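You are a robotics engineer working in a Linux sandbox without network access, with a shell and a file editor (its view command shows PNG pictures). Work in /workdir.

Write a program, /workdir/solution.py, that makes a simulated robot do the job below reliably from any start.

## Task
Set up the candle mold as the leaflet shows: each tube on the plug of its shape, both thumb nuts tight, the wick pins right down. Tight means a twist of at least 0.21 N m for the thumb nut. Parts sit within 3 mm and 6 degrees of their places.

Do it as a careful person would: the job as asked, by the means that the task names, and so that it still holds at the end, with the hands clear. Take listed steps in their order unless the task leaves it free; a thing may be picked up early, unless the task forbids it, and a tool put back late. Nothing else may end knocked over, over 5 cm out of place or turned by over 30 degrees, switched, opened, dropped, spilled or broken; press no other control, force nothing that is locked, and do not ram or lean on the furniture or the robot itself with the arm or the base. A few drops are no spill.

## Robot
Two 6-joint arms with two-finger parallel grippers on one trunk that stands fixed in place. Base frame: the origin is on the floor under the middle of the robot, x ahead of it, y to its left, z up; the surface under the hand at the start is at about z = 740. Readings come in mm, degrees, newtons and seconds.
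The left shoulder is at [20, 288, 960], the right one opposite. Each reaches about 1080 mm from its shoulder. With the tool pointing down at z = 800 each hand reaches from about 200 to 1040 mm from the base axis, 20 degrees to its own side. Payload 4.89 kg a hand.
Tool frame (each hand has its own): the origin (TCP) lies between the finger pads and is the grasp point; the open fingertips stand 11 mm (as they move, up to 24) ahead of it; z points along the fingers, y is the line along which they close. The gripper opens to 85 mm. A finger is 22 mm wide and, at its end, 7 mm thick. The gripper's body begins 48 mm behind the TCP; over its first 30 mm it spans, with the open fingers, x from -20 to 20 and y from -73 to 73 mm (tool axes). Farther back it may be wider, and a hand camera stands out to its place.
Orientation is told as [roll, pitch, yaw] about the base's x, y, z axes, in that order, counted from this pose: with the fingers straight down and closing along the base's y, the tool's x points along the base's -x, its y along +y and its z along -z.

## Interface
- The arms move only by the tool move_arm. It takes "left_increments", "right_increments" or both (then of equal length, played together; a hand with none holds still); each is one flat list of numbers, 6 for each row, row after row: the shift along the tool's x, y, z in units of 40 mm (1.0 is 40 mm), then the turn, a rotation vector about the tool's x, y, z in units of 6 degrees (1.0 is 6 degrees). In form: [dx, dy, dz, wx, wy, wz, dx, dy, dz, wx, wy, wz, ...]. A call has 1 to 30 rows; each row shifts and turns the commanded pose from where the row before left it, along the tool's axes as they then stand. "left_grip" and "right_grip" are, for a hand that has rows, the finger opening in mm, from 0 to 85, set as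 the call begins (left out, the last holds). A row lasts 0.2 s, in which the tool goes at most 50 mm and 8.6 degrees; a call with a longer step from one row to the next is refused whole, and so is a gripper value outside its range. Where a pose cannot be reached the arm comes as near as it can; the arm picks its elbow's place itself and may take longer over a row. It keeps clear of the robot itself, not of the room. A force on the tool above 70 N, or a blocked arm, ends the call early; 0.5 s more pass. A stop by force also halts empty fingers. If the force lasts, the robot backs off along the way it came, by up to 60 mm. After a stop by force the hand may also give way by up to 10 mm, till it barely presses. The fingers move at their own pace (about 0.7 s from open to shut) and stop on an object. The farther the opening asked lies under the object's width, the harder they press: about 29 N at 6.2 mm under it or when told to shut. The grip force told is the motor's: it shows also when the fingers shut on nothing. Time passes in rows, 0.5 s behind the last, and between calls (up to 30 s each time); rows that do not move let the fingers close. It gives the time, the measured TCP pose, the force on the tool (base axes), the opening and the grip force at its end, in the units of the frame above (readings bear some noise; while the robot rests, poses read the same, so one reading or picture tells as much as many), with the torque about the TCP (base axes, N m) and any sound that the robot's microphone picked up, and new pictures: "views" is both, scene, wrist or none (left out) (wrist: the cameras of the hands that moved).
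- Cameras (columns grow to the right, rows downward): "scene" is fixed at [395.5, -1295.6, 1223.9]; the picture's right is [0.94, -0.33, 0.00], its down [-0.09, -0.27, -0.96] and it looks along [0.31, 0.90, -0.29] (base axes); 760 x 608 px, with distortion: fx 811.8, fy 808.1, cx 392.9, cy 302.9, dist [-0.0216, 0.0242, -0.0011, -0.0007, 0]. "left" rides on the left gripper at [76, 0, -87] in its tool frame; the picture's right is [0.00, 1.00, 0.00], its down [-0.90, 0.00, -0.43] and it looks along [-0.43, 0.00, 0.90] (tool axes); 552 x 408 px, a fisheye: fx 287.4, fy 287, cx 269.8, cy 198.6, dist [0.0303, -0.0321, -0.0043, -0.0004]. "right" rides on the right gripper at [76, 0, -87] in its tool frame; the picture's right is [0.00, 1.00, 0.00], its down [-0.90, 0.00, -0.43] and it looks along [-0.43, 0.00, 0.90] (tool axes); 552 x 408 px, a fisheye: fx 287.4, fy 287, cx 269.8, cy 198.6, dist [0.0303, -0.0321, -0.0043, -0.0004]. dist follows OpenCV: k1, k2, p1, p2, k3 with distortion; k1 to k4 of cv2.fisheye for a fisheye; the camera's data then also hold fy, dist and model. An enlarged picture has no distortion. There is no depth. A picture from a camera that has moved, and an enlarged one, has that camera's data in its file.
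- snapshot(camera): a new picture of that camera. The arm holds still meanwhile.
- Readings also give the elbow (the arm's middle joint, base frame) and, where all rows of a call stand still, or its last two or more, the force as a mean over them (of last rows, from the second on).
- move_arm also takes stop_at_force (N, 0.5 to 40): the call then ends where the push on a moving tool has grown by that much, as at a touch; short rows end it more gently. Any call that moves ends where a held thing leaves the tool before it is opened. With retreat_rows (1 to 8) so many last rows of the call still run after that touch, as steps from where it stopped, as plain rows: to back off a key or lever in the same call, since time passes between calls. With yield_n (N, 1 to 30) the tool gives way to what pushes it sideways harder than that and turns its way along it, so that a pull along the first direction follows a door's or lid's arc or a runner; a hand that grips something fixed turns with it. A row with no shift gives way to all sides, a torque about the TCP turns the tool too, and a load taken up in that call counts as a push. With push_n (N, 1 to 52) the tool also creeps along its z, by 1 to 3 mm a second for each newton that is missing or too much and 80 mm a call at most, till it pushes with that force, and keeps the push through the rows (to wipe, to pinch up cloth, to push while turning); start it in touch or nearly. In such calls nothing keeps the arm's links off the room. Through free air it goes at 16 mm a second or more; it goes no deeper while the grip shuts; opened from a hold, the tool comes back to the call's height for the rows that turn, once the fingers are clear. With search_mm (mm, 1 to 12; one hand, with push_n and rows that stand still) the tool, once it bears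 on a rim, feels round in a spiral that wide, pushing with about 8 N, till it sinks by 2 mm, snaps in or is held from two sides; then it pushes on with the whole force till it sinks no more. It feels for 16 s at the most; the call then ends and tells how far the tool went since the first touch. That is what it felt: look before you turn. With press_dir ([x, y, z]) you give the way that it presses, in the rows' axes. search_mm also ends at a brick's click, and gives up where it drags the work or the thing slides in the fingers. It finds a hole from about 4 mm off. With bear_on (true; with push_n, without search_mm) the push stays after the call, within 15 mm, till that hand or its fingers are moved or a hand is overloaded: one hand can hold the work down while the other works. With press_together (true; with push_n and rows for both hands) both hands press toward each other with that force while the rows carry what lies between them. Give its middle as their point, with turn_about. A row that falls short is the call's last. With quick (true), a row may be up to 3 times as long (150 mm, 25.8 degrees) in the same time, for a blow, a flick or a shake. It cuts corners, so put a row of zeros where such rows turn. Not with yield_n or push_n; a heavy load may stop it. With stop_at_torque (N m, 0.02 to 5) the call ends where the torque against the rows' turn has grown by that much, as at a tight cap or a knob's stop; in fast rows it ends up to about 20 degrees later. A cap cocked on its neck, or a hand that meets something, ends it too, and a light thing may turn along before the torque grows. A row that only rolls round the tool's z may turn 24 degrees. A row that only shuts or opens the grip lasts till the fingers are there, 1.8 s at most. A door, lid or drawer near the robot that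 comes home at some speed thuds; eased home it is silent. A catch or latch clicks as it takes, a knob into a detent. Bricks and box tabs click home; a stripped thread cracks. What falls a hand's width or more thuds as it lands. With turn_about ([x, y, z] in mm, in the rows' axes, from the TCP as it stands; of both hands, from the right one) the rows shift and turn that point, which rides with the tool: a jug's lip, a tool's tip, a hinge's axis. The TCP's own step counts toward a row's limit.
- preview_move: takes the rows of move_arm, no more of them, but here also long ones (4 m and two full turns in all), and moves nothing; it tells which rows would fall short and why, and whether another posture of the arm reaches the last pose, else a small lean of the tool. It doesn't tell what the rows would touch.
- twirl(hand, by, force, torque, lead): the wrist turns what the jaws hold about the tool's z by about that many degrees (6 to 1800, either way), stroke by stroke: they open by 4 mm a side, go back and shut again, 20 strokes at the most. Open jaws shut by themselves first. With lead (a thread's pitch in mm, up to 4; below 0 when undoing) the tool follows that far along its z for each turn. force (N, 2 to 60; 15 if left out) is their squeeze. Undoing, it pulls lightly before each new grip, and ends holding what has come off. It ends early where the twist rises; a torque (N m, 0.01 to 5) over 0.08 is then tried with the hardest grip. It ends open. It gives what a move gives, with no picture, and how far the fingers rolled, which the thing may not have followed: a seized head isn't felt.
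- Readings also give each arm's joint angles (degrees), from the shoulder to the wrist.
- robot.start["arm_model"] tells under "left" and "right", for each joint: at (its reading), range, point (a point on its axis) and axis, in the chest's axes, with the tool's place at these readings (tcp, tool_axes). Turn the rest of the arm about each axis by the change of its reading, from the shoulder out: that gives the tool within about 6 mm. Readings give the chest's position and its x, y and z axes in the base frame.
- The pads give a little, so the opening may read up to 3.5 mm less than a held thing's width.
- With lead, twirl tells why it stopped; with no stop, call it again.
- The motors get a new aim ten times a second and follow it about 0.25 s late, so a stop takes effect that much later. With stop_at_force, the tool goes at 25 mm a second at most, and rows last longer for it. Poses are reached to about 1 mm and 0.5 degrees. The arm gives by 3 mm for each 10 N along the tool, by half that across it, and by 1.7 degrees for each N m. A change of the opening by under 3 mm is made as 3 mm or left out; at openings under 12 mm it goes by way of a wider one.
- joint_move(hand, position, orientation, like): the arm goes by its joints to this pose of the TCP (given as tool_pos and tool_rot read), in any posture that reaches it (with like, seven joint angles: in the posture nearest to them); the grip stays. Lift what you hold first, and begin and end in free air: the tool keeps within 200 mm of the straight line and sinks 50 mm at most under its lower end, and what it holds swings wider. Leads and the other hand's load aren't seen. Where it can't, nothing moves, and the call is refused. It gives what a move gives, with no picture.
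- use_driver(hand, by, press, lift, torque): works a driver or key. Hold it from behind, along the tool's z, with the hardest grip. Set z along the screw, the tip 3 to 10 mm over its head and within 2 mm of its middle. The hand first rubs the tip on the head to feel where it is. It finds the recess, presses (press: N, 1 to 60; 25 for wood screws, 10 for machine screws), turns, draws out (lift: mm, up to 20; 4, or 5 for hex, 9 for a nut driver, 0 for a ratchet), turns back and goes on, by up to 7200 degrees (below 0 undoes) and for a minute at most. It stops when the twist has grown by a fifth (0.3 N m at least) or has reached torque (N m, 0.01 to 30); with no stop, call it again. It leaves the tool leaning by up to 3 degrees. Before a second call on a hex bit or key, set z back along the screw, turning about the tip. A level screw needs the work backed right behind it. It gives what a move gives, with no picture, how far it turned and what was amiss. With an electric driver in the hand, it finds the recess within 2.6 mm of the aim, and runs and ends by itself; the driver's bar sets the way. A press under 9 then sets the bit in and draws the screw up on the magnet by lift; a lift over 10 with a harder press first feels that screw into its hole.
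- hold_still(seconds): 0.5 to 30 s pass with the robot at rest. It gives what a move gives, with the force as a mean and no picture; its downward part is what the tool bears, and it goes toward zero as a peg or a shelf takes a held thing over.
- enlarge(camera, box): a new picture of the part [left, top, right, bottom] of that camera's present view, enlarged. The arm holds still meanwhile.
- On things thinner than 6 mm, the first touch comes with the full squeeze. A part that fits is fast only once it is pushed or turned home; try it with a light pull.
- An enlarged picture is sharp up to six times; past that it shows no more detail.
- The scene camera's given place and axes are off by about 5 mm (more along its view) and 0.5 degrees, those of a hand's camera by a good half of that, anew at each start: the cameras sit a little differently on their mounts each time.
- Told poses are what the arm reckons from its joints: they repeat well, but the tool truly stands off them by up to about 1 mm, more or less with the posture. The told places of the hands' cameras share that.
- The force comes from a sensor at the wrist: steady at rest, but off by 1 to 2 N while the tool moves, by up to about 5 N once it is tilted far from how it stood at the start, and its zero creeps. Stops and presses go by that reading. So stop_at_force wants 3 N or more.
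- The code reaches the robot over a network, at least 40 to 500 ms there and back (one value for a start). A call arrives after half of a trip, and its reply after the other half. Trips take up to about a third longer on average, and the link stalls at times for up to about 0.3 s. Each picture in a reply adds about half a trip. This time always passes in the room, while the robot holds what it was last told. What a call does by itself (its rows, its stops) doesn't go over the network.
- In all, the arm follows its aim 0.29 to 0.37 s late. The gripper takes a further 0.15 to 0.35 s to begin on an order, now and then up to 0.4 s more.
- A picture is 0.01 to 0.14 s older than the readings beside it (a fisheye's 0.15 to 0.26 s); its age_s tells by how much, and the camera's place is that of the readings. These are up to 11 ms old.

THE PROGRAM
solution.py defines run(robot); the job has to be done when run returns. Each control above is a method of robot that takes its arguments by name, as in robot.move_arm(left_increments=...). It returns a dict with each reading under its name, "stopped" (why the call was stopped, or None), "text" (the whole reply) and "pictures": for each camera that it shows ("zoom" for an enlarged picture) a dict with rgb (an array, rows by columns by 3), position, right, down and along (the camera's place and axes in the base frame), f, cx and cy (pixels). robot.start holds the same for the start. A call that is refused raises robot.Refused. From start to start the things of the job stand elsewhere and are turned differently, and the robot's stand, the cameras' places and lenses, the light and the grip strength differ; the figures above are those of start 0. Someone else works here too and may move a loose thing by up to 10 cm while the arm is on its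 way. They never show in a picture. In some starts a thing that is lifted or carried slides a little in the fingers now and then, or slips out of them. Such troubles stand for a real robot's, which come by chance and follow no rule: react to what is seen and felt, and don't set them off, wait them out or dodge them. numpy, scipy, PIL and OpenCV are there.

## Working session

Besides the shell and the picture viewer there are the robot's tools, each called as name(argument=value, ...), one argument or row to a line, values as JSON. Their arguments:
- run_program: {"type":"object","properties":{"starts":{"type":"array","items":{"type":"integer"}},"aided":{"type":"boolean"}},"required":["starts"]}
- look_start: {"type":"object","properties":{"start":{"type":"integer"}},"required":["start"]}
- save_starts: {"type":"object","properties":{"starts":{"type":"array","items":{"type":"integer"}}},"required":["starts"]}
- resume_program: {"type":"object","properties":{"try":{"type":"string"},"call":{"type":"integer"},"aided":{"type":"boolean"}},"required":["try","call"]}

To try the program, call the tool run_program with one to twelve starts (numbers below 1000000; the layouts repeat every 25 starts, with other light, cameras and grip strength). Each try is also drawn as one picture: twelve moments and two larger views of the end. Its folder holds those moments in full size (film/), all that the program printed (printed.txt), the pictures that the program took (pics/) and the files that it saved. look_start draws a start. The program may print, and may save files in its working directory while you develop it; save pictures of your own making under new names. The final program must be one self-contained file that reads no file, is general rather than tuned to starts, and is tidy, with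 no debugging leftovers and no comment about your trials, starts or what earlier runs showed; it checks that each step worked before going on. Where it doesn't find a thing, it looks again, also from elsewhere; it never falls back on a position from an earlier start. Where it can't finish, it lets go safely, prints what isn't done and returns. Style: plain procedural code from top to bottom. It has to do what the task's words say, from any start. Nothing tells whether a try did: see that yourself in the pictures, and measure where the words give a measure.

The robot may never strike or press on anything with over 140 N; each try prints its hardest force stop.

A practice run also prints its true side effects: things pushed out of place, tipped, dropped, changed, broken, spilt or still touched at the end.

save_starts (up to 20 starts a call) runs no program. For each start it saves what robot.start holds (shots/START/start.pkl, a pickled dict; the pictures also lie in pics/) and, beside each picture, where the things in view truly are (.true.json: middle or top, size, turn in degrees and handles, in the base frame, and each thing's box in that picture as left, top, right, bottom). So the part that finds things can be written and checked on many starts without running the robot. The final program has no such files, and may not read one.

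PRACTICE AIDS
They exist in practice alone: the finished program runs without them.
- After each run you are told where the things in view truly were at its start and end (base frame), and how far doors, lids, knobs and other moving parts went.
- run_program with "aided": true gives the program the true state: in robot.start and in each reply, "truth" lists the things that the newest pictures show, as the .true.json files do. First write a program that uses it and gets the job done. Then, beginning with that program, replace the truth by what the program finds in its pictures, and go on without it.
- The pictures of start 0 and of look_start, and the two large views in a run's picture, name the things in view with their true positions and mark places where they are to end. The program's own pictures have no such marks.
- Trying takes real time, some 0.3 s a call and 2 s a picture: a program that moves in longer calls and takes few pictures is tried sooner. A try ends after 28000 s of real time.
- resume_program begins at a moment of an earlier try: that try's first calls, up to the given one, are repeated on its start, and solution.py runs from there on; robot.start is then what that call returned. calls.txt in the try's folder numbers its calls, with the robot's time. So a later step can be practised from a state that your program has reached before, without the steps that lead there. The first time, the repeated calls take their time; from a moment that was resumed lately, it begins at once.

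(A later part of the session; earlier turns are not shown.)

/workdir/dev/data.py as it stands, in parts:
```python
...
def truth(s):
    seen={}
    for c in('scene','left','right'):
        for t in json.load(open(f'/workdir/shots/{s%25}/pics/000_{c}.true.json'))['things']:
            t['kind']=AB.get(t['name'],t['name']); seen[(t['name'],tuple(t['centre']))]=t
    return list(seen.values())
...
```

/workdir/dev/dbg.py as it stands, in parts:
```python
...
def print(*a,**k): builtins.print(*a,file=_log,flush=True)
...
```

```bash
cd /workdir && cat src/70_plan.py src/80_job.py
```

```text
# ---------------------------------------------------------------- choosing grips

SEAT = {"seal": BASE_TOP, "bar": BASE_TOP + SEAL_PLATE + TUBE_HEIGHT, "nut": 118.0,
        "pin": BASE_TOP + SEAL_PLATE + TUBE_HEIGHT + BAR_HEIGHT + PIN_HEAD - PIN_LENGTH,
        **dict.fromkeys(TUBES, BASE_TOP + SEAL_PLATE)}
ENTRY = {"seal": STUD_TOP, "bar": STUD_TOP, "nut": STUD_TOP, "pin": SEAT["bar"] + BAR_HEIGHT,
         **dict.fromkeys(TUBES, BASE_TOP + SEAL_TOP)}
WIDTH = {"seal": 58.0, "bar": 24.0, "nut": 29.0, "pin": 15.0, **dict.fromkeys(TUBES, 50.0)}
GRIP_ZONE = {"seal": (1.2, SEAL_PLATE), "bar": (2.5, BAR_HEIGHT), "nut": (4.5, NUT_HEIGHT),
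             "pin": (PIN_LENGTH - PIN_HEAD + 3, PIN_LENGTH), **dict.fromkeys(TUBES, (45.0, TUBE_HEIGHT))}
PLAY = 12.0


def gripper_points(gap):
    """Points on the hand's surface (tool frame) for any opening from this one down by PLAY."""
    half, tip = gap / 2, fingertip(gap - PLAY)
    slices = [((-11, 11), (half - 4, half + 7), tip), ((-11, 11), (half, half + 13.5), tip - 5),
              ((-11, 11), (half, half + 13.5), tip - 20), ((-14, 14), (half, half + 22), tip - 36),
              ((-19, 19), (half - 10, half + 32), tip - 45), ((-20, 20), (0, max(half + 32, 62)), -48),
              ((-20, 20), (0, max(half + 32, 69)), -62), ((-57, 100), (0, 20), -80), ((-38, 38), (0, 38), -100),
              ((-60, 60), (0, 60), -185)]
    points = np.vstack([np.stack(np.meshgrid(*[np.linspace(low, high, int((high - low) / (7 if z > -70 else 14)) + 2)
                                               for low, high in (x, y)], [z]), -1).reshape(-1, 3) for x, y, z in slices])
    return np.vstack([points, points * (1, -1, 1)])


def crowding(tool, points, blocks):
    """A cost that grows as the hand comes near things, and is large where it would hit one."""
    points = apply(tool, points)
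    cost = 100.0 * (points[:, 2].min() < TABLE - 2)
    for block in blocks:
        if distance_to(block, tool[:3, 3]) < 200:
            room = distance_to(block, points).min()
            cost += max(0.0, 8 - room) * 0.5 + 100 * (room < -1)
    return cost


def strain(hand, tool):
    """A cost that grows as the arm nears the end of its reach or of its last joint."""
    spare, last_joint = posture(hand, tool)
    return max(0, 30 - spare) / 10 + abs(last_joint) / 200


def obstacles(without):
    blocks = solids("base", state.base.pose)
    for part in state.parts:
        if part is not without and part.where in ("table", "mold"):
            blocks += solids(part.kind, part.pose)
            if part.kind == "pin" and part.where == "table" and lean_of(part.pose) < 20:
                blocks.append(box(part.pose, (-28, -28, -6), (28, 28, 30)))
            if part.kind == "bar":
                blocks.append(box(part.pose, (-140, -12, TABLE - part.pose[2, 3]), (140, 12, 0)))
    return blocks


def grip_on(kind, x, spin, tilt, roll=0):
    """A tool pose in an upright part's frame, with the pads on the part's grip zone."""
    (floor, top), width = GRIP_ZONE[kind], WIDTH[kind]
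    pose = pointing_down(0, 0, 0, spin) @ frame(turn=(roll, tilt, 0))
    tip_height = floor + 9 * abs(pose[2, 0]) + 0.3 * width * abs(pose[2, 1])
    middle = np.array([x, 0, min((floor + top) / 2, floor + 15)])
    pose[:3, 3] = middle + pose[:3, 2] * ((middle[2] - tip_height) / -pose[2, 2] - fingertip(width))
    return pose


def grips(kind):
    """The ways to take an upright part, each with its cost."""
    shifts, rolls = ((0, -20, 20, -35, 35), (0, -4, 4)) if kind in ("seal", "bar") else ((0,), (0,))
    tilts = (0, -8, -15, -22, -30) if kind == "pin" else (0, -8, 8, -15, 15, -22, 22, -30, 30)
    return [(abs(x) / 8 + abs(tilt) / 4 + 3 * abs(roll), grip_on(kind, x, spin, tilt, roll))
            for x in shifts for tilt in tilts for roll in rolls for spin in spins(kind)]


def spins(kind):
    """The turns about its axis that leave a part's gripped faces as they were."""
    step = {"seal": 180, "bar": 180, "hex": 60, "square": 90}.get(kind, 15)
    return range(0, 360, step)


def place_of(part, spin, height):
    """A part's pose at its place on the mold, turned by spin, with its underside at a height over the base's."""
    x = part.slot
    if part.kind in TUBES:
        x = PLUG_X[part.kind] * np.sign(state.base.pose[:3, 0] @ state.parts[0].pose[:3, 0])
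    return state.base.pose @ standing(x, 0, height, spin)


def placing(hand, part, in_hand):
    """The cheapest spin with which a hand can put a part that it holds like this in its place."""
    best, points, blocks = (np.inf, None), gripper_points(WIDTH[part.kind] + PLAY), obstacles(part)
    for spin in spins(part.kind):
        seated = place_of(part, spin, SEAT[part.kind]) @ inv(in_hand)
        hover = place_of(part, spin, ENTRY[part.kind] + 12) @ inv(in_hand)
        if reachable(hand, seated) and reachable(hand, hover):
            cost = strain(hand, hover)
            if cost < best[0]:
                best = min(best, (cost + crowding(seated, points, blocks), spin), key=lambda option: option[0])
    return best


def similar(grip, other):
    return norm(grip[:3, 3] - other[:3, 3]) < 12 and abs(grip[:3, 1] @ other[:3, 1]) > 0.9


def choose_grip(part):
    """The best way to take a part and put it in its place: cost, hand and the tool's pose in the part's frame."""
    points, blocks = gripper_points(WIDTH[part.kind] + PLAY), obstacles(part)
    options = []
    for cost, grip in grips(part.kind):
        cost += sum(15 for failed in part.failed if similar(grip, failed))
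        for hand in HANDS:
            tool = part.pose @ grip
            if reachable(hand, tool) and reachable(hand, raised(tool, 55), 1):
                options.append((cost + strain(hand, raised(tool, 55)), hand, grip))
    best, known = (np.inf, None, None), {}
    for cost, hand, grip in sorted(options, key=lambda option: option[0]):
        if cost < best[0]:
            cost += crowding(part.pose @ grip, points, blocks)
        if cost < best[0]:
            key = hand, *inv(grip)[:3, 2:].round(2).flat
            if key not in known:
                known[key] = placing(hand, part, inv(grip))[0]
            best = min(best, (cost + known[key], hand, grip), key=lambda option: option[0])
    return best


def choose_swing(nut):
    """The hand, its pose at the start of a stroke (about the nut's foot) and the stroke that turn a nut best."""
    points, blocks = gripper_points(WIDTH["nut"] + PLAY), obstacles(nut)
    foot, options = standing(*nut.pose[:3, 3]), []
    for hand in HANDS:
        middle = posture(hand, pointing_down(*nut.pose[:3, 3]))[1]
        for tilt in (0, -8, -15, -22, -30):
            for half in range(10, 121 if tilt else 151, 10):
                ends = [grip_on("nut", 0, middle + side * half, tilt) for side in (1, -1)]
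                if not all(reachable(hand, raised(foot @ end, 12)) and crowding(foot @ end, points, blocks) < 100
                           for end in ends):
                    break
                options.append((half + tilt + (hand == nut.hand) - strain(hand, foot @ ends[0]), hand, ends[0], 2 * half))
    if not options:
        raise Trouble("a nut is out of reach")
    return max(options, key=lambda option: option[0])[1:]


# ---------------------------------------------------------------- taking parts and putting them in place

LOOSE = {"seal": (6, 6, 5, 4, 2, 2), "bar": (8, 6, 5, 2, 2, 2), "hex": (6, 6, 2, 0.3, 0.3, 4),
         "square": (6, 6, 2, 0.3, 0.3, 4), "pin": (6, 6, 2, 1, 1, 0.01)}


def holds(hand, kind):
    squeezing = state.readings[f"{hand}_grasp_force"] > 1.5
    return squeezing and abs(gap_of(hand) - WIDTH[kind]) < (9 if kind == "seal" else 3.5)


def take(part):
    _, hand, grip = choose_grip(part)
    if hand is None:
        part.where = "lost"
        raise Trouble(f"the {part.kind} is out of reach")
    width = WIDTH[part.kind]
    travel(hand, raised(part.pose @ grip, 55), grip=width + 25)
    match = measure(hand, part.kind, [part.pose], LOOSE.get(part.kind, (6, 6, 1.5, 0.3, 0.3, 0.01)), 8,
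                    screens=screens_for(hand, tool_of(hand), None))
    if match.share < 0.4:
        part.where = "lost"
        raise Trouble(f"the {part.kind} is not where it was seen")
    part.pose = match.pose
    tool = part.pose @ grip
    move(hand, raised(tool, 38), step=10, turn=3, grip=width + PLAY, rest=1)
    blocked = lower(hand, tool[2, 3], 5) > 2.5
    if not blocked:
        # The rubber seal would be squashed out of shape by the full squeeze.
        set_gap(hand, width - 7 if part.kind == "seal" else 0)
    if blocked or not holds(hand, part.kind):
        part.failed.append(grip)
        set_gap(hand, width + PLAY)
        raise Trouble(f"the fingers did not close on the {part.kind}")
    part.in_hand, part.hand, part.where = inv(grip), hand, "hand"
    state.held[hand] = part
    lift(hand, 50)
    travel(hand, aloft(hand, tool_of(hand)))
    measure_load(hand)


def release(hand):
    part, state.held[hand] = state.held[hand], None
    set_gap(hand, WIDTH[part.kind] + PLAY)
    lift(hand, 40)


def wiggle(hand, radius, twist):
    """Circle and twist the load under a light push, so that it drops past the edge on which it has caught."""
    centre = tool_of(hand)
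    goals = [frame(centre[:3, 3] + radius * np.array([np.cos(phase), np.sin(phase), 0]),
                   (0, 0, twist * np.sin(2 * phase))) @ frame(-centre[:3, 3]) @ centre
             for phase in np.linspace(0, 2 * np.pi, 25)[1:]]
    move(hand, *goals, centre, push_n=4, press_dir=(-centre[2, :3]).tolist())


def feed_down(hand, height):
    """Lower the load till the TCP is at a height, and tell whether it got there."""
    kind = state.held[hand].kind
    for radius in (0.8, 0.8, 1.4, 2.0, None):
        short = lower(hand, height - 3, 5) - 3
        if not holds(hand, kind):
            raise Trouble(f"the {kind} left the fingers")
        if short < (2 if kind == "bar" else 4.5):
            return True
        if radius:
            wiggle(hand, radius, 0.9 if kind in ("seal", "bar") else 0)
    return False


def put(part):
    """Lower the held part onto its place and let go of it there."""
    hand, kind = part.hand, part.kind
    spin = placing(hand, part, part.in_hand)[1]
    if spin is None:
        raise Trouble(f"the place of the {kind} is out of reach")
    probes = np.array([(-STUD_X, 0, 0), (STUD_X, 0, 0)] if kind in ("seal", "bar") else [(0, 0, 0)], float)

    def tool_at(height):
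        return place_of(part, spin, height) @ inv(part.in_hand)

    hover = ENTRY[kind] + 8
    target = next(other for other in state.parts if other.kind == "bar") if kind == "pin" else state.base
    measure_target(hand, target, tool_at(hover), apply(place_of(part, spin, hover), probes))
    # A pin's point is only seen well beside the dark bar.
    aside = unit(tool_at(hover)[:3, 0] * (-1, -1, 0)) * (28 if kind == "pin" else 0)
    travel(hand, within_reach(hand, frame(aside) @ tool_at(hover + 25 * (kind in TUBES)), 3))
    measure_load(hand)
    settle(hand, tool_at(hover), apply(part.in_hand, probes))
    if not feed_down(hand, tool_at(SEAT[kind])[2, 3]):
        move(hand, tool_at(hover), step=8, turn=3)
        raise Trouble(f"the {kind} did not go down")
    part.pose, part.where = place_of(part, spin, SEAT[kind]), "mold"
    release(hand)


def inspect(part):
    """Look whether a part that was let go sits in its place."""
    hand = part.hand
    slack = (1, 1, 5, 0.5, 0.5, 0.01) if part.kind in ("pin", "nut") else (2, 2, 4, 3, 2, 2)
    match = measure(hand, part.kind, [part.pose], slack, 6, screens=screens_for(hand, tool_of(hand), part))
    offset = inv(part.pose) @ match.pose
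    if match.share < 0.35:
        part.where = "lost"
    elif norm(offset[:3, 3]) > 3 or lean_of(offset) > (1.5 if part.kind in ("seal", "bar") else 4):
        part.pose, part.where = match.pose, "table"
    if part.where != "mold":
        raise Trouble(f"the {part.kind} does not sit in its place")


def recover():
    """After a trouble: note what has left the fingers, and lift the hands clear."""
    for hand in HANDS:
        part = state.held[hand]
        if part and not holds(hand, part.kind):
            part.where, state.held[hand] = "lost", None
        if not state.held[hand] and state.readings[f"{hand}_grasp_force"] > 1.5:
            set_gap(hand, min(85, gap_of(hand) + PLAY))
        move(hand, aloft(hand, tool_of(hand)), step=10, turn=3)


def persist(step, *arguments):
    """Do a step; after a trouble get clear, look again where need be, and try anew."""
    for attempts_left in reversed(range(8)):
        try:
            if state.stale:
                find_parts()
            return step(*arguments)
        except Trouble:
            if not attempts_left:
                raise
            recover()


def install(part):
    if part.where == "lost":
        find_parts()
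    if part.where == "lost":
        raise Trouble(f"a {part.kind} is not to be seen")
    if part.where == "table":
        take(part)
    put(part)
    inspect(part)


# ---------------------------------------------------------------- the thumb nuts

PITCH, NUT_SEAT = 1.25, SEAT["bar"] + BAR_HEIGHT
SNUG, TIGHT_ENOUGH, TIGHT = 0.12, 0.235, 0.32


def swing(hand, grip, angle, step, **options):
    """Turn the hand clockwise about the axis of the nut that it holds by this grip."""
    nut, before = inv(grip), tool_of(hand)
    if lean_of(grip) > 1:
        options["turn_about"], step = nut[:3, 3].tolist(), min(step, 8)
    count = int(np.ceil(abs(angle) / step))
    stopped = play(hand, [[0, 0, 0, *nut[:3, 2].round(6) * -angle / count]] * count, **options)
    if stopped and "torque" not in stopped:
        raise Trouble(stopped)
    return (turn_of(before @ inv(tool_of(hand)))[2] + 20) % 360 - 20, bool(stopped)


def twist_on(hand, nut):
    """The wrist's torque reading about a nut's axis."""
    lever = (tool_of(hand)[:3, 3] - nut.pose[:3, 3]) / 1000
    return state.readings[f"{hand}_torque"][2] + np.cross(lever, state.readings[f"{hand}_contact_force"])[2]


def measure_nut(hand, nut):
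    """Measure a nut on its stud, and tell how far it is from the bar."""
    match = measure(hand, "nut", [nut.pose], (3, 3, 3, 0.3, 0.3, 0.01), 5, margin=10)
    if match.share < 0.4:
        state.stale = True
        raise Trouble("a nut is not where it was seen")
    nut.pose = match.pose
    return nut.pose[2, 3] - state.base.pose[2, 3] - NUT_SEAT


def approach_nut(nut):
    hand, grip, stroke = choose_swing(nut)
    travel(hand, aloft(hand, standing(*nut.pose[:3, 3]) @ grip), grip=WIDTH["nut"] + PLAY)
    return hand, grip, stroke


def grasp_nut(hand, grip, nut):
    """Close the fingers on a nut, and tell the torque reading from just before."""
    start = standing(*nut.pose[:3, 3]) @ grip
    if tool_of(hand)[2, 3] > start[2, 3] + 8:
        move(hand, raised(start, 22), step=10, turn=3)
    settle(hand, start, inv(grip)[None, :3, 3])
    idle = twist_on(hand, nut)
    set_gap(hand, 0)
    if not holds(hand, "nut"):
        raise Trouble("the fingers did not close on a nut")
    return idle


def run_down(nut, clearance):
    """Screw a nut down till it is that near the bar, or snug on it."""
    hand, grip, stroke = approach_nut(nut)
    for _ in range(int(3000 / stroke) + 4):
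        left_over = measure_nut(hand, nut)
        if clearance and left_over < clearance + 0.4:
            return lift(hand, 25)
        grasp_nut(hand, grip, nut)
        angle = min(stroke, (left_over - clearance) / PITCH * 360) if clearance else stroke
        angle, resisted = swing(hand, grip, angle, 24, yield_n=3, stop_at_torque=SNUG)
        set_gap(hand, WIDTH["nut"] + 9)
        if resisted and left_over - angle / 360 * PITCH < 2:
            return lift(hand, 25)
        swing(hand, grip, -angle, 24)
    raise Trouble("a nut does not come down")


def tighten(nut):
    """Turn a nut on in short steps till it stands the full twist, or the fingers slip on it once it is tight enough."""
    hand, grip, stroke = approach_nut(nut)
    peak, step = 0.0, 13.0
    for _ in range(int(1000 / stroke) + 2):
        measure_nut(hand, nut)
        idle, angle, done = grasp_nut(hand, grip, nut), 0.0, False
        while not done and angle < stroke - 5:
            step = min(step, stroke - angle)
            swing(hand, grip, step, 16, yield_n=3)
            twist = twist_on(hand, nut) - idle
            angle, peak = angle + step, max(peak, twist)
            done = twist > TIGHT or (peak > TIGHT_ENOUGH and twist < peak - 0.15)
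            step = np.clip((TIGHT_ENOUGH - peak) * 400, 13, 47)
        set_gap(hand, WIDTH["nut"] + 9)
        if done:
            return lift(hand, 25)
        swing(hand, grip, -angle, 24)
    raise Trouble("a nut does not get tight")


def clamp(first, second):
    """Bring the nuts down and tighten them by turns, so that the bar stays level."""
    persist(run_down, first, 2)
    persist(run_down, second, 0)
    for nut in (first, second, first):
        persist(tighten, nut)


# ---------------------------------------------------------------- the job

def begin(robot):
    state.robot, state.readings = robot, dict(robot.start)
    state.mount = {hand: np.eye(4) for hand in HANDS}
    state.held = dict.fromkeys(HANDS)
    state.lens = {hand: make_view(robot.start["pictures"][hand], tool_of(hand), 85, np.eye(4)) for hand in HANDS}
    state.calibrated, state.surveys, state.stale = set(), 0, True
    state.base = SimpleNamespace(kind="base", order=0, where="mold", pose=np.eye(4))
    places = [("seal", 0), *((tube, 0) for tube in TUBES), ("bar", 0), ("nut", -STUD_X), ("nut", STUD_X),
              *(("pin", x) for x in PLUG_X.values())]
    state.parts = [SimpleNamespace(kind=kind, order=order, slot=slot, where="lost", pose=np.eye(4), failed=[])
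                   for order, (kind, slot) in enumerate(places, 1)]
```

```bash
cd /workdir && cat dev/build.py dev/dbg.py dev/e1.py dev/e2.py dev/draw.py dev/data.py dev/pics.py; ls runs; ls
```

```text
"""python3 dev/build.py [RUN:MARK] [extra files]: concatenate src/*.py (+ extras) into solution.py"""
import glob,sys,pickle,base64
a=sys.argv[1:];tail='\nBLOB=None\n' if a else ''
if a and ':' in a[0]:
    r,n=a.pop(0).split(':');L=pickle.load(open(f'/workdir/runs/{r}/log.pkl','rb'))
    tail='\nBLOB=%r\n'%base64.b64encode(pickle.dumps((int(n),L['marks'][int(n)],L['lens'])))
open('/workdir/solution.py','w').write(''.join(open(f).read() for f in sorted(glob.glob('/workdir/src/*.py'))+a)+tail)

# ================= development only
import pickle, os, time, traceback
np.set_printoptions(precision=2, suppress=True, linewidth=170)
import builtins
_log=open('log.txt','w')
def print(*a,**k): builtins.print(*a,file=_log,flush=True)
say=builtins.print
DBG = SimpleNamespace(pics=[], fits=[], n=0, calls=0)
def pr(T): return np.r_[T[:3,3], Rotation.from_matrix(T[:3,:3]).as_euler('xyz',degrees=True)].round(2)
_make_view = make_view
def make_view(picture, tool, gap, mount):
    v=_make_view(picture, tool, gap, mount); v.idx=len(DBG.pics)
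    DBG.pics.append(({k:(cv2.imencode('.png',a)[1] if k=='rgb' else a) for k,a in picture.items()},tool,gap,mount.copy()))
    return v
_fit = fit
def fit(kind, guess, views, slack, reach, about=None, screens=(), mount_slack=None):
    m=_fit(kind, guess, views, slack, reach, about, screens, mount_slack)
    DBG.fits.append(dict(kind=kind,guess=guess,views=[v.idx for v in views],slack=slack,reach=reach,about=about,screens=screens,mount_slack=mount_slack,pose=m.pose,share=m.share,mount=m.mount))
    m.no=len(DBG.fits)-1;m.idx=[v.idx for v in views];m.guess=guess
    return m
_call = call
def call(control, **a):
    r=_call(control, **a); DBG.calls+=1
    h=a.get('hand') or ('left' if 'left_increments' in a else 'right')
    if r.get('stopped') or control!='move_arm' or 'push_n' in a or (h+"_grip" in a and len(a[h+"_increments"])==6):
        print(f"    t{r['clock']:.0f} {control} {h}",{k:v for k,v in a.items() if 'incr' not in k and k!='hand'},r[h+'_tool_pos'],'F',r[h+'_contact_force'],'M',r[h+'_torque'],'gap',r[h+'_finger_gap'],r[h+'_grasp_force'],(r['stopped'] or '')[:110])
        if control!='move_arm' or 'search_mm' in a: print('      text:',' | '.join(l for l in r['text'].split('\n') if not l.startswith(('left_','right_','chest','clock')))[:500])
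    return r
DBG.marks={}
class Counting:
    def __init__(s,r): s.r=r; s.start=r.start; s.Refused=r.Refused
    def __getattr__(s,n):
        def f(**k):
            DBG.n+=1; return getattr(s.r,n)(**k)
        return f
def mark(name):
    DBG.marks[DBG.n]=pickle.dumps({k:v for k,v in vars(state).items() if k not in('robot','readings','lens')})
    DBG.lens={h:dict(vars(v),image=v.image.shape) for h,v in state.lens.items()}
    print(f'== mark {DBG.n} {name} t={state.readings["clock"]:.0f} real={time.time()-DBG.t0:.0f}')
def restore(robot,blob):
    import base64
    n,st,lens=pickle.loads(base64.b64decode(blob));DBG.n=n
    vars(state).update(pickle.loads(st));state.robot=robot;state.readings=dict(robot.start)
    state.lens={h:SimpleNamespace(**dict(v,image=np.zeros(v['image'],np.float32))) for h,v in lens.items()}
    if 'right_tool_pos' not in state.readings: call('hold_still',seconds=.5)
def dump():
    pickle.dump(dict(pics=DBG.pics,fits=DBG.fits,marks=DBG.marks,lens=getattr(DBG,'lens',None)),open('log.pkl','wb'))
def guarded(f):
    def run(robot):
        DBG.t0=time.time()
        try: f(Counting(robot))
        except Exception: print(traceback.format_exc());say(traceback.format_exc()[-150:])
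        finally: dump()
    return run
class Trouble(Trouble):
    def __init__(s,t): print(f'  TROUBLE t{state.readings["clock"]:.0f} n{DBG.n}',t[:120]);say(f't{state.readings["clock"]:.0f}',t.split('hand): ')[-1][:40],end=' | '); super().__init__(t)
def _wrap(name,after=None,before=None):
    f=globals()[name]
    def g(*a,**k):
        if before: before(*a)
        r=f(*a,**k)
        if after: after(r,*a)
        return r
    globals()[name]=g
def _rel(h): return pr(inv(state.base.pose)@tool_of(h)@state.held[h].in_hand)
_wrap('choose_grip',lambda r,p:print(p.kind,'grip',r[1],round(r[0],1),pr(p.pose@r[2]) if r[1] else ''))
_wrap('measure_load',lambda r,h:print('  in hand',pr(state.held[h].in_hand),'gap',gap_of(h),state.readings[h+'_grasp_force']))
_wrap('feed_down',lambda r,h,z:print('  touch',r,_rel(h)),lambda h,z:print('  hover',_rel(h)))
_wrap('measure_nut',lambda r,h,n:print(f'  left {r:.2f}'))
_wrap('swing',lambda r,h,g,a,s:a>0 and print(f'  swing {a:.0f} -> {r[0]:.0f} {r[1]}',state.readings[h+'_torque'],state.readings[h+'_contact_force']))
_wrap('grasp_nut',lambda r,h,g,n:print(f'  idle {r:.2f} now {twist_on(h,n):.2f}'))
_wrap('tighten',lambda r,n:print(f'  TIGHTENED {n.slot}'))
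_wrap('measure',lambda m,h,k,g,*a:print(f'    fit#{m.no} {k} pics{m.idx} share {m.share:.2f}',pr(m.pose),'d',pr(inv(g[0])@m.pose)))
_wrap('find_parts',lambda r:print('  found',' '.join(f'{p.kind}:{p.where}' for p in state.parts if p.where!='mold')))
@guarded
def run(robot):
    if BLOB: restore(robot,BLOB)
    else: begin(robot)
    nuts=[p for p in state.parts if p.kind=='nut']
    for part in state.parts:
        if part.kind=='pin' and not getattr(state,'tight',0):
            mark('clamp');clamp(*nuts);state.tight=1
        if part.where=='mold': continue
        mark(part.kind)
        persist(install,part)
    mark('end')
    for h in HANDS: park(h)
    print('ALL DONE');say('ALL DONE')
@guarded
def run(robot):
    if BLOB: restore(robot,BLOB)
    else: begin(robot);find_parts()
    rng=np.random.default_rng(1)
    part=next(p for p in state.parts if p.where!='mold');kind=part.kind
    take(part);hand=part.hand;spin=placing(hand,part,part.in_hand)[1]
    probes=np.array([(-STUD_X,0,0),(STUD_X,0,0)],float)
    W=[];_wrap('wiggle',lambda r,*a:W.append(round(_rel(hand)[2])),lambda *a:W.append(round(_rel(hand)[2])))
    for i in range(14):
        W.clear();off=np.eye(4)
        T=lambda h: place_of(part,spin,h)@off@inv(part.in_hand)
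        measure_target(hand,state.base,T(139),apply(place_of(part,spin,139),probes))
        travel(hand,T(139));measure_load(hand)
        e=rng.normal(0,1,3)*(.45,.45,.15);off=standing(e[0],e[1],0,e[2])
        settle(hand,T(139),apply(part.in_hand,probes));h=_rel(hand)
        ok=feed_down(hand,T(SEAT[kind])[2,3]);r=_rel(hand)
        say(h[[0,1]].round(1),round(wrap(h[5]*2)/2,2),W,ok,r[2],state.base.pose[:2,3].round(1),pr(part.in_hand)[[2,4]].round(1))
        move(hand,raised(tool_of(hand),145-r[2]),step=6)
import sys;sys.path.insert(0,'/workdir/dev')
from data import *
from sheet import sheet
load(globals())
def overlay(view,kind,pose,screens=(),size=520,crop=True):
    im=np.clip(view.image,0,255).astype(np.uint8)[:,:,::-1]
    e=find_edges(view,kind,pose,.6,screens)
    if e is None: return im
    u=project(view,e.points);lo=np.maximum(u.min(0)-12,0).astype(int);hi=(u.max(0)+12).astype(int)
    if not crop: lo=np.array([0,0]);hi=np.array(im.shape[1::-1])
    im=im[lo[1]:hi[1],lo[0]:hi[0]];k=size/max(im.shape[:2]);im=cv2.resize(im,None,fx=k,fy=k,interpolation=cv2.INTER_CUBIC)
    j=np.arange(len(u)),(e.clarity/(1+(e.offset/(.1+.5*e.grain[:,None]))**2)**2).argmax(1)
    for p,o,g,c in zip((u-lo+.5)*k,e.offset[j],e.grain,e.clarity[j]):
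        cv2.circle(im,(int(p[0]),int(p[1])),1,(0,255,0) if c>0 and abs(o)<.1+.5*g else (255,255,0) if c>0 and abs(o)<.3+1.5*g else (0,0,255),-1)
    return im
if __name__=='__main__':
    L=log(sys.argv[1]);ims=[];lab=[]
    for n in eval(sys.argv[2]):
        F=L['fits'][n]
        for i in F['views']:
            p,tool,gap,mount=getpic(L,i);v=make_view(p,tool,gap,F['mount']@mount)
            ims.append(overlay(v,F['kind'],F['pose'],F['screens'],crop=False));lab.append(f"f{n} p{i} {F['kind']} {F['share']:.2f}")
    sheet(ims,lab,'/workdir/v/s.jpg',min(3,len(ims)),520)
import json,pickle,glob,numpy as np,sys,os
np.set_printoptions(suppress=True,linewidth=200,precision=2)
AB={'mold base':'base','mold seal':'seal','clamp bar':'bar','parts rest':'rest','thumb nut':'nut','wick pin':'pin','hexagonal mold tube':'hex','round mold tube':'round','square mold tube':'square'}
def truth(s):
    seen={}
    for c in('scene','left','right'):
        for t in json.load(open(f'/workdir/shots/{s%25}/pics/000_{c}.true.json'))['things']:
            t['kind']=AB.get(t['name'],t['name']); seen[(t['name'],tuple(t['centre']))]=t
    return list(seen.values())
def survey(s):
    return pickle.load(open(glob.glob(f'/workdir/runs/00[67]_start{s}/log.pkl')[0],'rb'))
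STARTS=[s for s in range(25) if s!=12]
def load(g):
    src=''.join(open(f).read() for f in sorted(glob.glob('/workdir/src/*.py')))
    open('/tmp/built.py','w').write(src)
    exec(compile(src,'/tmp/built.py','exec'),g)
import cv2
def log(run):
    return pickle.load(open(glob.glob(f'/workdir/runs/{run}*/log.pkl' if '_' not in run else f'/workdir/runs/{run}/log.pkl')[0],'rb'))
def getpic(L,i):
    p,tool,gap,mount=L['pics'][i];p=dict(p);p['rgb']=cv2.imdecode(p['rgb'],1);return p,tool,gap,mount
import sys;sys.path.insert(0,'/workdir/dev')
from data import *
from sheet import sheet
L=log(sys.argv[1]);idx=eval(sys.argv[2]) if len(sys.argv)>2 else range(len(L['pics']))
sheet([getpic(L,i)[0]['rgb'][:,:,::-1] for i in idx],[str(i) for i in idx],'/workdir/v/s.jpg',int(sys.argv[3]) if len(sys.argv)>3 else 3,int(sys.argv[4]) if len(sys.argv)>4 else 450)
003_start0
004_start0
005_start0
006_start0
006_start1
006_start10
006_start11
006_start2
006_start3
006_start4
006_start5
006_start6
006_start7
006_start8
006_start9
007_start13
007_start14
007_start15
007_start16
007_start17
007_start18
007_start19
007_start20
007_start21
007_start22
007_start23
007_start24
008_start0
009_start0
010_start0
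011_start0
011_start1
011_start13
011_start17
011_start2
011_start21
011_start22
011_start4
011_start5
011_start7
011_start8
011_start9
012_start0
013_start0
014_start0
015_start0
016_start0
017_start0
018_start0
019_start0
020_start0
020_start15
020_start4
020_start9
021_start0
022_start26
022_start27
022_start29
022_start33
022_start34
022_start35
022_start37
022_start40
022_start42
022_start45
022_start47
022_start48
023_start0
024_start0
025_start0
dev
mont.py
pics
runs
shots
show.py
solution.py
src
start0
v
```

View /workdir/start0/pics/000_scene.png

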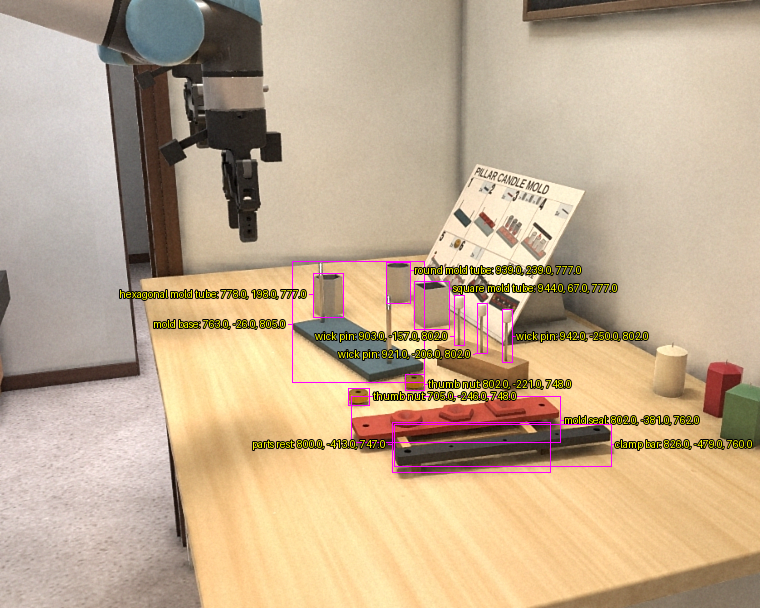

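```bash
cd /workdir && ls runs/022_start27 runs/022_start27/film; tail -60 runs/022_start27/printed.txt | cut -c1-220; cat dev/t_rec.py dev/t_cand.py dev/sheet.py; python3 - <<'E'
import sys;sys.path.insert(0,'dev')
from data import *
for t in truth(0): print({k:v for k,v in t.items() if k!='box'})
E
```

```text
runs/022_start27:
calls.txt
film
film.png
log.pkl
pics
printed.txt
solution.py

runs/022_start27/film:
00_0s.png
01_34s.png
02_56s.png
03_80s.png
04_119s.png
05_146s.png
06_183s.png
07_232s.png
08_294s.png
09_372s.png
10_443s.png
11_540s.png
    t248 move_arm left {'left_grip': 62.0} [739.5, -91.5, 830.4] F [-0.1, 0.0, 0.2] M [-0.01, -0.02, 0.01] gap 62.0 0.0 
    fit#231 round pics[32] share 0.83 n 148 [740.37 -90.04 764.11  -0.02   0.02  -6.5 ] d [ 0.18  0.33  0.58 -0.03 -0.   -0.  ]
    fit#232 round pics[32] share 0.83 n 148 [740.37 -90.05 764.11  -0.02   0.02  -6.5 ] d [ 0.17  0.32  0.57 -0.04  0.   -0.  ]
== mark 108 hex t=250 real=373
hex grip left 0.1 [ 840.67   93.86  806.18 -179.99    0.01 -171.3 ]
    fit#233 hex pics[33] share 0.81 n 142 [839.38  92.68 740.6   -0.02  -0.09   8.4 ] d [-1.47 -0.95  0.62 -0.01 -0.08 -0.29]
    fit#234 hex pics[33] share 0.80 n 142 [839.34  92.68 740.58  -0.02  -0.05   8.41] d [-1.51 -0.95  0.6  -0.   -0.04 -0.29]
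    t262 move_arm left {'left_grip': 0.0} [839.0, 93.1, 807.5] F [0.4, -0.4, 2.7] M [0.08, 0.1, 0.01] gap 50.1 22.9 
    fit#235 hex pics[34] share 0.76 n 50 [839.4   94.21 888.33   0.13  -0.13   8.29] d [ 0.35  1.27 -0.87  0.23 -0.03 -0.01]
    fit#236 hex pics[34] share 0.72 n 48 [839.34  94.2  888.58   0.21  -0.2    8.25] d [ 0.29  1.27 -0.62  0.31 -0.1  -0.05]
  in hand [  -0.35    1.27   67.07 -179.77    0.03 -179.99] gap 50.1 22.7
    fit#237 base pics[35] share 0.97 n 123 [675.14 -64.41 739.96  -0.07  -0.06 -21.51] d [ 0.01  0.3  -0.04 -0.07 -0.06 -0.01]
    fit#238 base pics[35] share 0.95 n 121 [675.12 -64.41 739.98  -0.03  -0.03 -21.51] d [-0.01  0.3  -0.02 -0.03 -0.03 -0.02]
    fit#239 hex pics[36] share 0.98 n 70 [674.23 -63.66 779.6   -0.04  -0.08 -21.54] d [-0.77  0.08  0.28 -0.07  0.06 -0.03]
    fit#240 hex pics[36] share 0.98 n 70 [674.24 -63.66 779.56  -0.03  -0.07 -21.53] d [-0.76  0.08  0.23 -0.06  0.07 -0.02]
  in hand [   0.42    1.34   66.79 -179.84   -0.02 -179.96] gap 50.1 22.4
  hover [ 0.08  0.35 40.64  0.03 -0.02 -0.03]
    t280 move_arm left {'stop_at_force': 5} [675.4, -65.5, 831.4] F [-0.3, -0.3, 0.0] M [0.05, 0.0, 0.01] gap 50.1 22.8 stopped in row 2 (left hand): the force on the tool changed by as much as was asked; the commanded p
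  touch True [ 0.36  0.16 24.64  0.03 -0.02 -0.03]
    t282 move_arm left {'left_grip': 62.0} [675.4, -65.5, 831.4] F [0.3, -0.2, -0.3] M [0.02, 0.04, 0.0] gap 62.4 0.0 
    fit#241 hex pics[37] share 0.82 n 145 [675.39 -64.17 764.4   -0.01  -0.05 -21.51] d [ 0.17  0.28  0.43  0.06  0.01 -0.01]
    fit#242 hex pics[37] share 0.82 n 145 [675.37 -64.18 764.4   -0.02  -0.04 -21.52] d [ 0.16  0.27  0.43  0.05  0.02 -0.01]
== mark 127 square t=283 real=429
square grip left 3.1 [ 929.25   90.06  806.88 -179.99    8.03  165.98]
    fit#243 square pics[38] share 0.88 n 152 [929.5   89.48 740.33  -0.07  -0.01  76.41] d [-0.5   0.66  0.7  -0.04 -0.02  0.42]
    fit#244 square pics[38] share 0.87 n 151 [929.5   89.47 740.3   -0.05   0.    76.4 ] d [-0.51  0.66  0.67 -0.02 -0.01  0.42]
    t296 move_arm left {'left_grip': 0.0} [928.8, 90.0, 807.4] F [0.2, 1.2, -0.3] M [-0.18, 0.03, -0.01] gap 50.1 22.8 
    fit#245 square pics[39] share 0.16 n 11 [934.21  89.28 890.77  -4.37   0.13  76.14] d [ 1.47  0.17  0.02 -0.57 -0.54 -0.15]
    fit#246 square pics[39] share 0.08 n 5 [934.66  89.05 890.8   -3.86  -0.3   76.4 ] d [ 1.34 -0.32  0.02 -0.06 -1.    0.08]
  TROUBLE t300 the square is not in the fingers as it should be
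    fit#247 base pics[40] share 0.95 n 115 [675.44 -64.48 739.93  -0.06  -0.12 -21.59] d [ 0.3   0.05 -0.07 -0.06 -0.12 -0.08]
    fit#248 base pics[40] share 0.92 n 111 [675.35 -64.46 739.95  -0.03  -0.06 -21.61] d [ 0.21  0.03 -0.05 -0.03 -0.06 -0.1 ]
    t313 move_arm left {'stop_at_force': 8} [608.5, -38.7, 856.7] F [-0.2, 0.3, 0.7] M [-0.2, -0.06, -0.01] gap 50.1 23.3 stopped in row 11 (left hand): the force on the tool changed by as much as was asked; the commande
  TROUBLE t313 stopped in row 11 (left hand): the force on the tool changed by as much as was asked; the commanded pose now lies on the
    t319 move_arm left {} [596.3, -70.7, 956.4] F [-0.4, 0.7, -0.7] M [-0.1, -0.07, -0.02] gap 39.3 0.0 stopped in row 4 (left hand): the held thing left the tool; the commanded pose is now the measured one
  TROUBLE t319 stopped in row 4 (left hand): the held thing left the tool; the commanded pose is now the measured one
    t321 move_arm left {'left_grip': 12.0} [596.4, -70.6, 956.3] F [-0.2, 0.6, -0.6] M [-0.09, -0.02, -0.02] gap 12.0 0.1 
  found square:lost bar:table nut:table nut:table pin:table pin:table pin:table
  TROUBLE t359 a square is not to be seen
  found square:lost bar:table nut:table nut:table pin:table pin:table pin:table
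  TROUBLE t403 a square is not to be seen
  found square:lost bar:table nut:table nut:table pin:table pin:table pin:table
  TROUBLE t449 a square is not to be seen
  found square:lost bar:table nut:table nut:table pin:table pin:table pin:table
  TROUBLE t494 a square is not to be seen
  found square:lost bar:table nut:table nut:table pin:table pin:table pin:table
  TROUBLE t540 a square is not to be seen
Traceback (most recent call last):
  File "solution.py", line 1267, in run
    try: f(Counting(robot))
         ~^^^^^^^^^^^^^^^^^
  File "solution.py", line 1300, in run
    persist(install,part)
    ~~~~~~~^^^^^^^^^^^^^^
  File "solution.py", line 1084, in persist
    return step(*arguments)
  File "solution.py", line 1095, in install
    raise Trouble(f"a {part.kind} is not to be seen")
<run_path>.Trouble: a square is not to be seen

import sys,time;sys.path.insert(0,'dev')
from data import *
load(globals())
for f in sorted(glob.glob('runs/011_start*')):
    s=int(f.split('start')[1]);L=log(f[5:]);T=truth(s);views=[make_view(*getpic(L,i)) for i in range(6)];out=[];t0=time.time()
    for k in('base','seal','bar','nut','pin')+TUBES:
        C=recognise(views,k,WORK_AREA);used=set()
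        for t in T:
            if t['kind']==k:
                cen=[apply(c.pose,(0,0,t['size'][2]/2)) for c in C]
                d=[norm(c[:2]-t['centre'][:2]) for c in cen] or [999];i=int(np.argmin(d));used.add(i)
                sym={'seal':360,'base':180,'bar':180,'hex':60,'square':90}.get(k,1e-3)
                dy=(yaw_of(C[i].pose)-t['yaw']+sym/2)%sym-sym/2
                out.append(f"{k[:3]} {C[i].share*100:.0f}"+(f'/{C[i].strength*100:.0f}' if k=='pin' else '')+(f"!{d[i]:.0f}mm{dy:.0f}d" if d[i]>7 or abs(dy)>2.5 else ''))
        o=[c for i,c in enumerate(C) if i not in used];out.append('(%.0f%s)'%(100*max([c.share for c in o] or [0]),'/%.0f'%(100*max(c.strength for c in o)) if k=='pin' else ''))
    print(s,*out,f'{time.time()-t0:.0f}s')
import sys,time;sys.path.insert(0,'dev')
from data import *
load(globals())
def toolof(r,h):
    T=np.eye(4);T[:3,:3]=Rotation.from_euler('xyz',r[h+'_tool_rot'],degrees=True).as_matrix()@np.diag([-1.,1,-1]);T[:3,3]=r[h+'_tool_pos'];return T
def V(c): return make_view(c,toolof(c['read'],c['hand']),c['read'][c['hand']+'_finger_gap'],np.eye(4))
if __name__=='__main__':
  for s in STARTS:
    T=truth(s);views=[V(c) for c in survey(s)];out=[];t0=time.time()
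    for k in('base','seal','bar','nut','pin','round'):
        C=candidates(views,k,WORK_AREA,8)
        for t in T:
            if t['kind']==k or(k=='round' and t['kind'] in TUBES):
                d=[norm(c[:2,3]-t['centre'][:2]) for c in C] or [999];i=int(np.argmin(d))
                out.append(f"{t['kind'][:3]}{i}:{d[i]:.0f}")
    print(s,*out,f'{time.time()-t0:.1f}s')
import pickle,sys,cv2,numpy as np
def sheet(ims,labels,out,cols=4,sz=480):
    T=[]
    for im,l in zip(ims,labels):
        s=sz/max(im.shape[:2]); im=cv2.resize(im,None,fx=s,fy=s,interpolation=cv2.INTER_AREA if s<1 else cv2.INTER_CUBIC)
        t=np.zeros((sz,sz,3),np.uint8); t[:im.shape[0],:im.shape[1]]=im[:sz,:sz]
        cv2.putText(t,str(l),(5,18),0,0.55,(0,0,0),3);cv2.putText(t,str(l),(5,18),0,0.55,(0,255,255),1); T.append(t)
    while len(T)%cols: T.append(np.zeros((sz,sz,3),np.uint8))
    cv2.imwrite(out,np.vstack([np.hstack(T[i:i+cols]) for i in range(0,len(T),cols)]))
if __name__=='__main__':
    L=pickle.load(open(sys.argv[1],'rb'))
    idx=eval(sys.argv[2]) if len(sys.argv)>2 else range(len(L))
    cols=int(sys.argv[3]) if len(sys.argv)>3 else 4
    sz=int(sys.argv[4]) if len(sys.argv)>4 else 480
    sheet([L[i]['rgb'][:,:,::-1] for i in idx],[f"{i} {L[i]['tag']}" for i in idx],'v/s.jpg',cols,sz)
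{'name': 'mold base', 'centre': [763.0, -26.0, 805.0], 'size': [300.0, 100.0, 131.0], 'yaw': -79.0, 'tilt': 0, 'foot_top_z': [740.0, 871.0], 'kind': 'base'}
{'name': 'mold seal', 'centre': [802.0, -381.0, 762.0], 'size': [280.0, 58.0, 16.0], 'yaw': -4.0, 'tilt': 0, 'foot_top_z': [754.0, 770.0], 'kind': 'seal'}
{'name': 'round mold tube', 'centre': [939.0, 239.0, 777.0], 'size': [49.0, 49.0, 75.0], 'yaw': -18.0, 'tilt': 0, 'foot_top_z': [740.0, 815.0], 'kind': 'round'}
{'name': 'hexagonal mold tube', 'centre': [778.0, 198.0, 777.0], 'size': [58.0, 50.0, 75.0], 'yaw': -79.0, 'tilt': 0, 'foot_top_z': [740.0, 815.0], 'kind': 'hex'}
{'name': 'square mold tube', 'centre': [944.0, 67.0, 777.0], 'size': [50.0, 50.0, 75.0], 'yaw': 3.0, 'tilt': 0, 'foot_top_z': [740.0, 815.0], 'kind': 'square'}
{'name': 'clamp bar', 'centre': [826.0, -479.0, 760.0], 'size': [280.0, 24.0, 12.0], 'yaw': 174.0, 'tilt': 0, 'foot_top_z': [754.0, 766.0], 'kind': 'bar'}
{'name': 'wick pin', 'centre': [903.0, -157.0, 802.0], 'size': [15.0, 15.0, 112.0], 'yaw': -67.0, 'tilt': 2, 'foot_top_z': [746.0, 858.0], 'kind': 'pin'}
{'name': 'wick pin', 'centre': [921.0, -206.0, 802.0], 'size': [15.0, 15.0, 112.0], 'yaw': -67.0, 'tilt': 2, 'foot_top_z': [746.0, 858.0], 'kind': 'pin'}
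{'name': 'wick pin', 'centre': [942.0, -250.0, 802.0], 'size': [15.0, 15.0, 112.0], 'yaw': -67.0, 'tilt': 2, 'foot_top_z': [746.0, 858.0], 'kind': 'pin'}
{'name': 'thumb nut', 'centre': [705.0, -246.0, 748.0], 'size': [29.0, 29.0, 16.0], 'yaw': -55.0, 'tilt': 0, 'foot_top_z': [740.0, 756.0], 'kind': 'nut'}
{'name': 'thumb nut', 'centre': [802.0, -221.0, 748.0], 'size': [29.0, 29.0, 16.0], 'yaw': -92.0, 'tilt': 0, 'foot_top_z': [740.0, 756.0], 'kind': 'nut'}
{'name': 'parts rest', 'centre': [800.0, -413.0, 747.0], 'size': [182.0, 135.0, 14.0], 'yaw': -4.0, 'tilt': 0, 'foot_top_z': [740.0, 754.0], 'kind': 'rest'}
```

```bash
cd /workdir && python3 dev/pics.py 022_start27 "range(41,47)" 3 552
```

```text
(no output)
```

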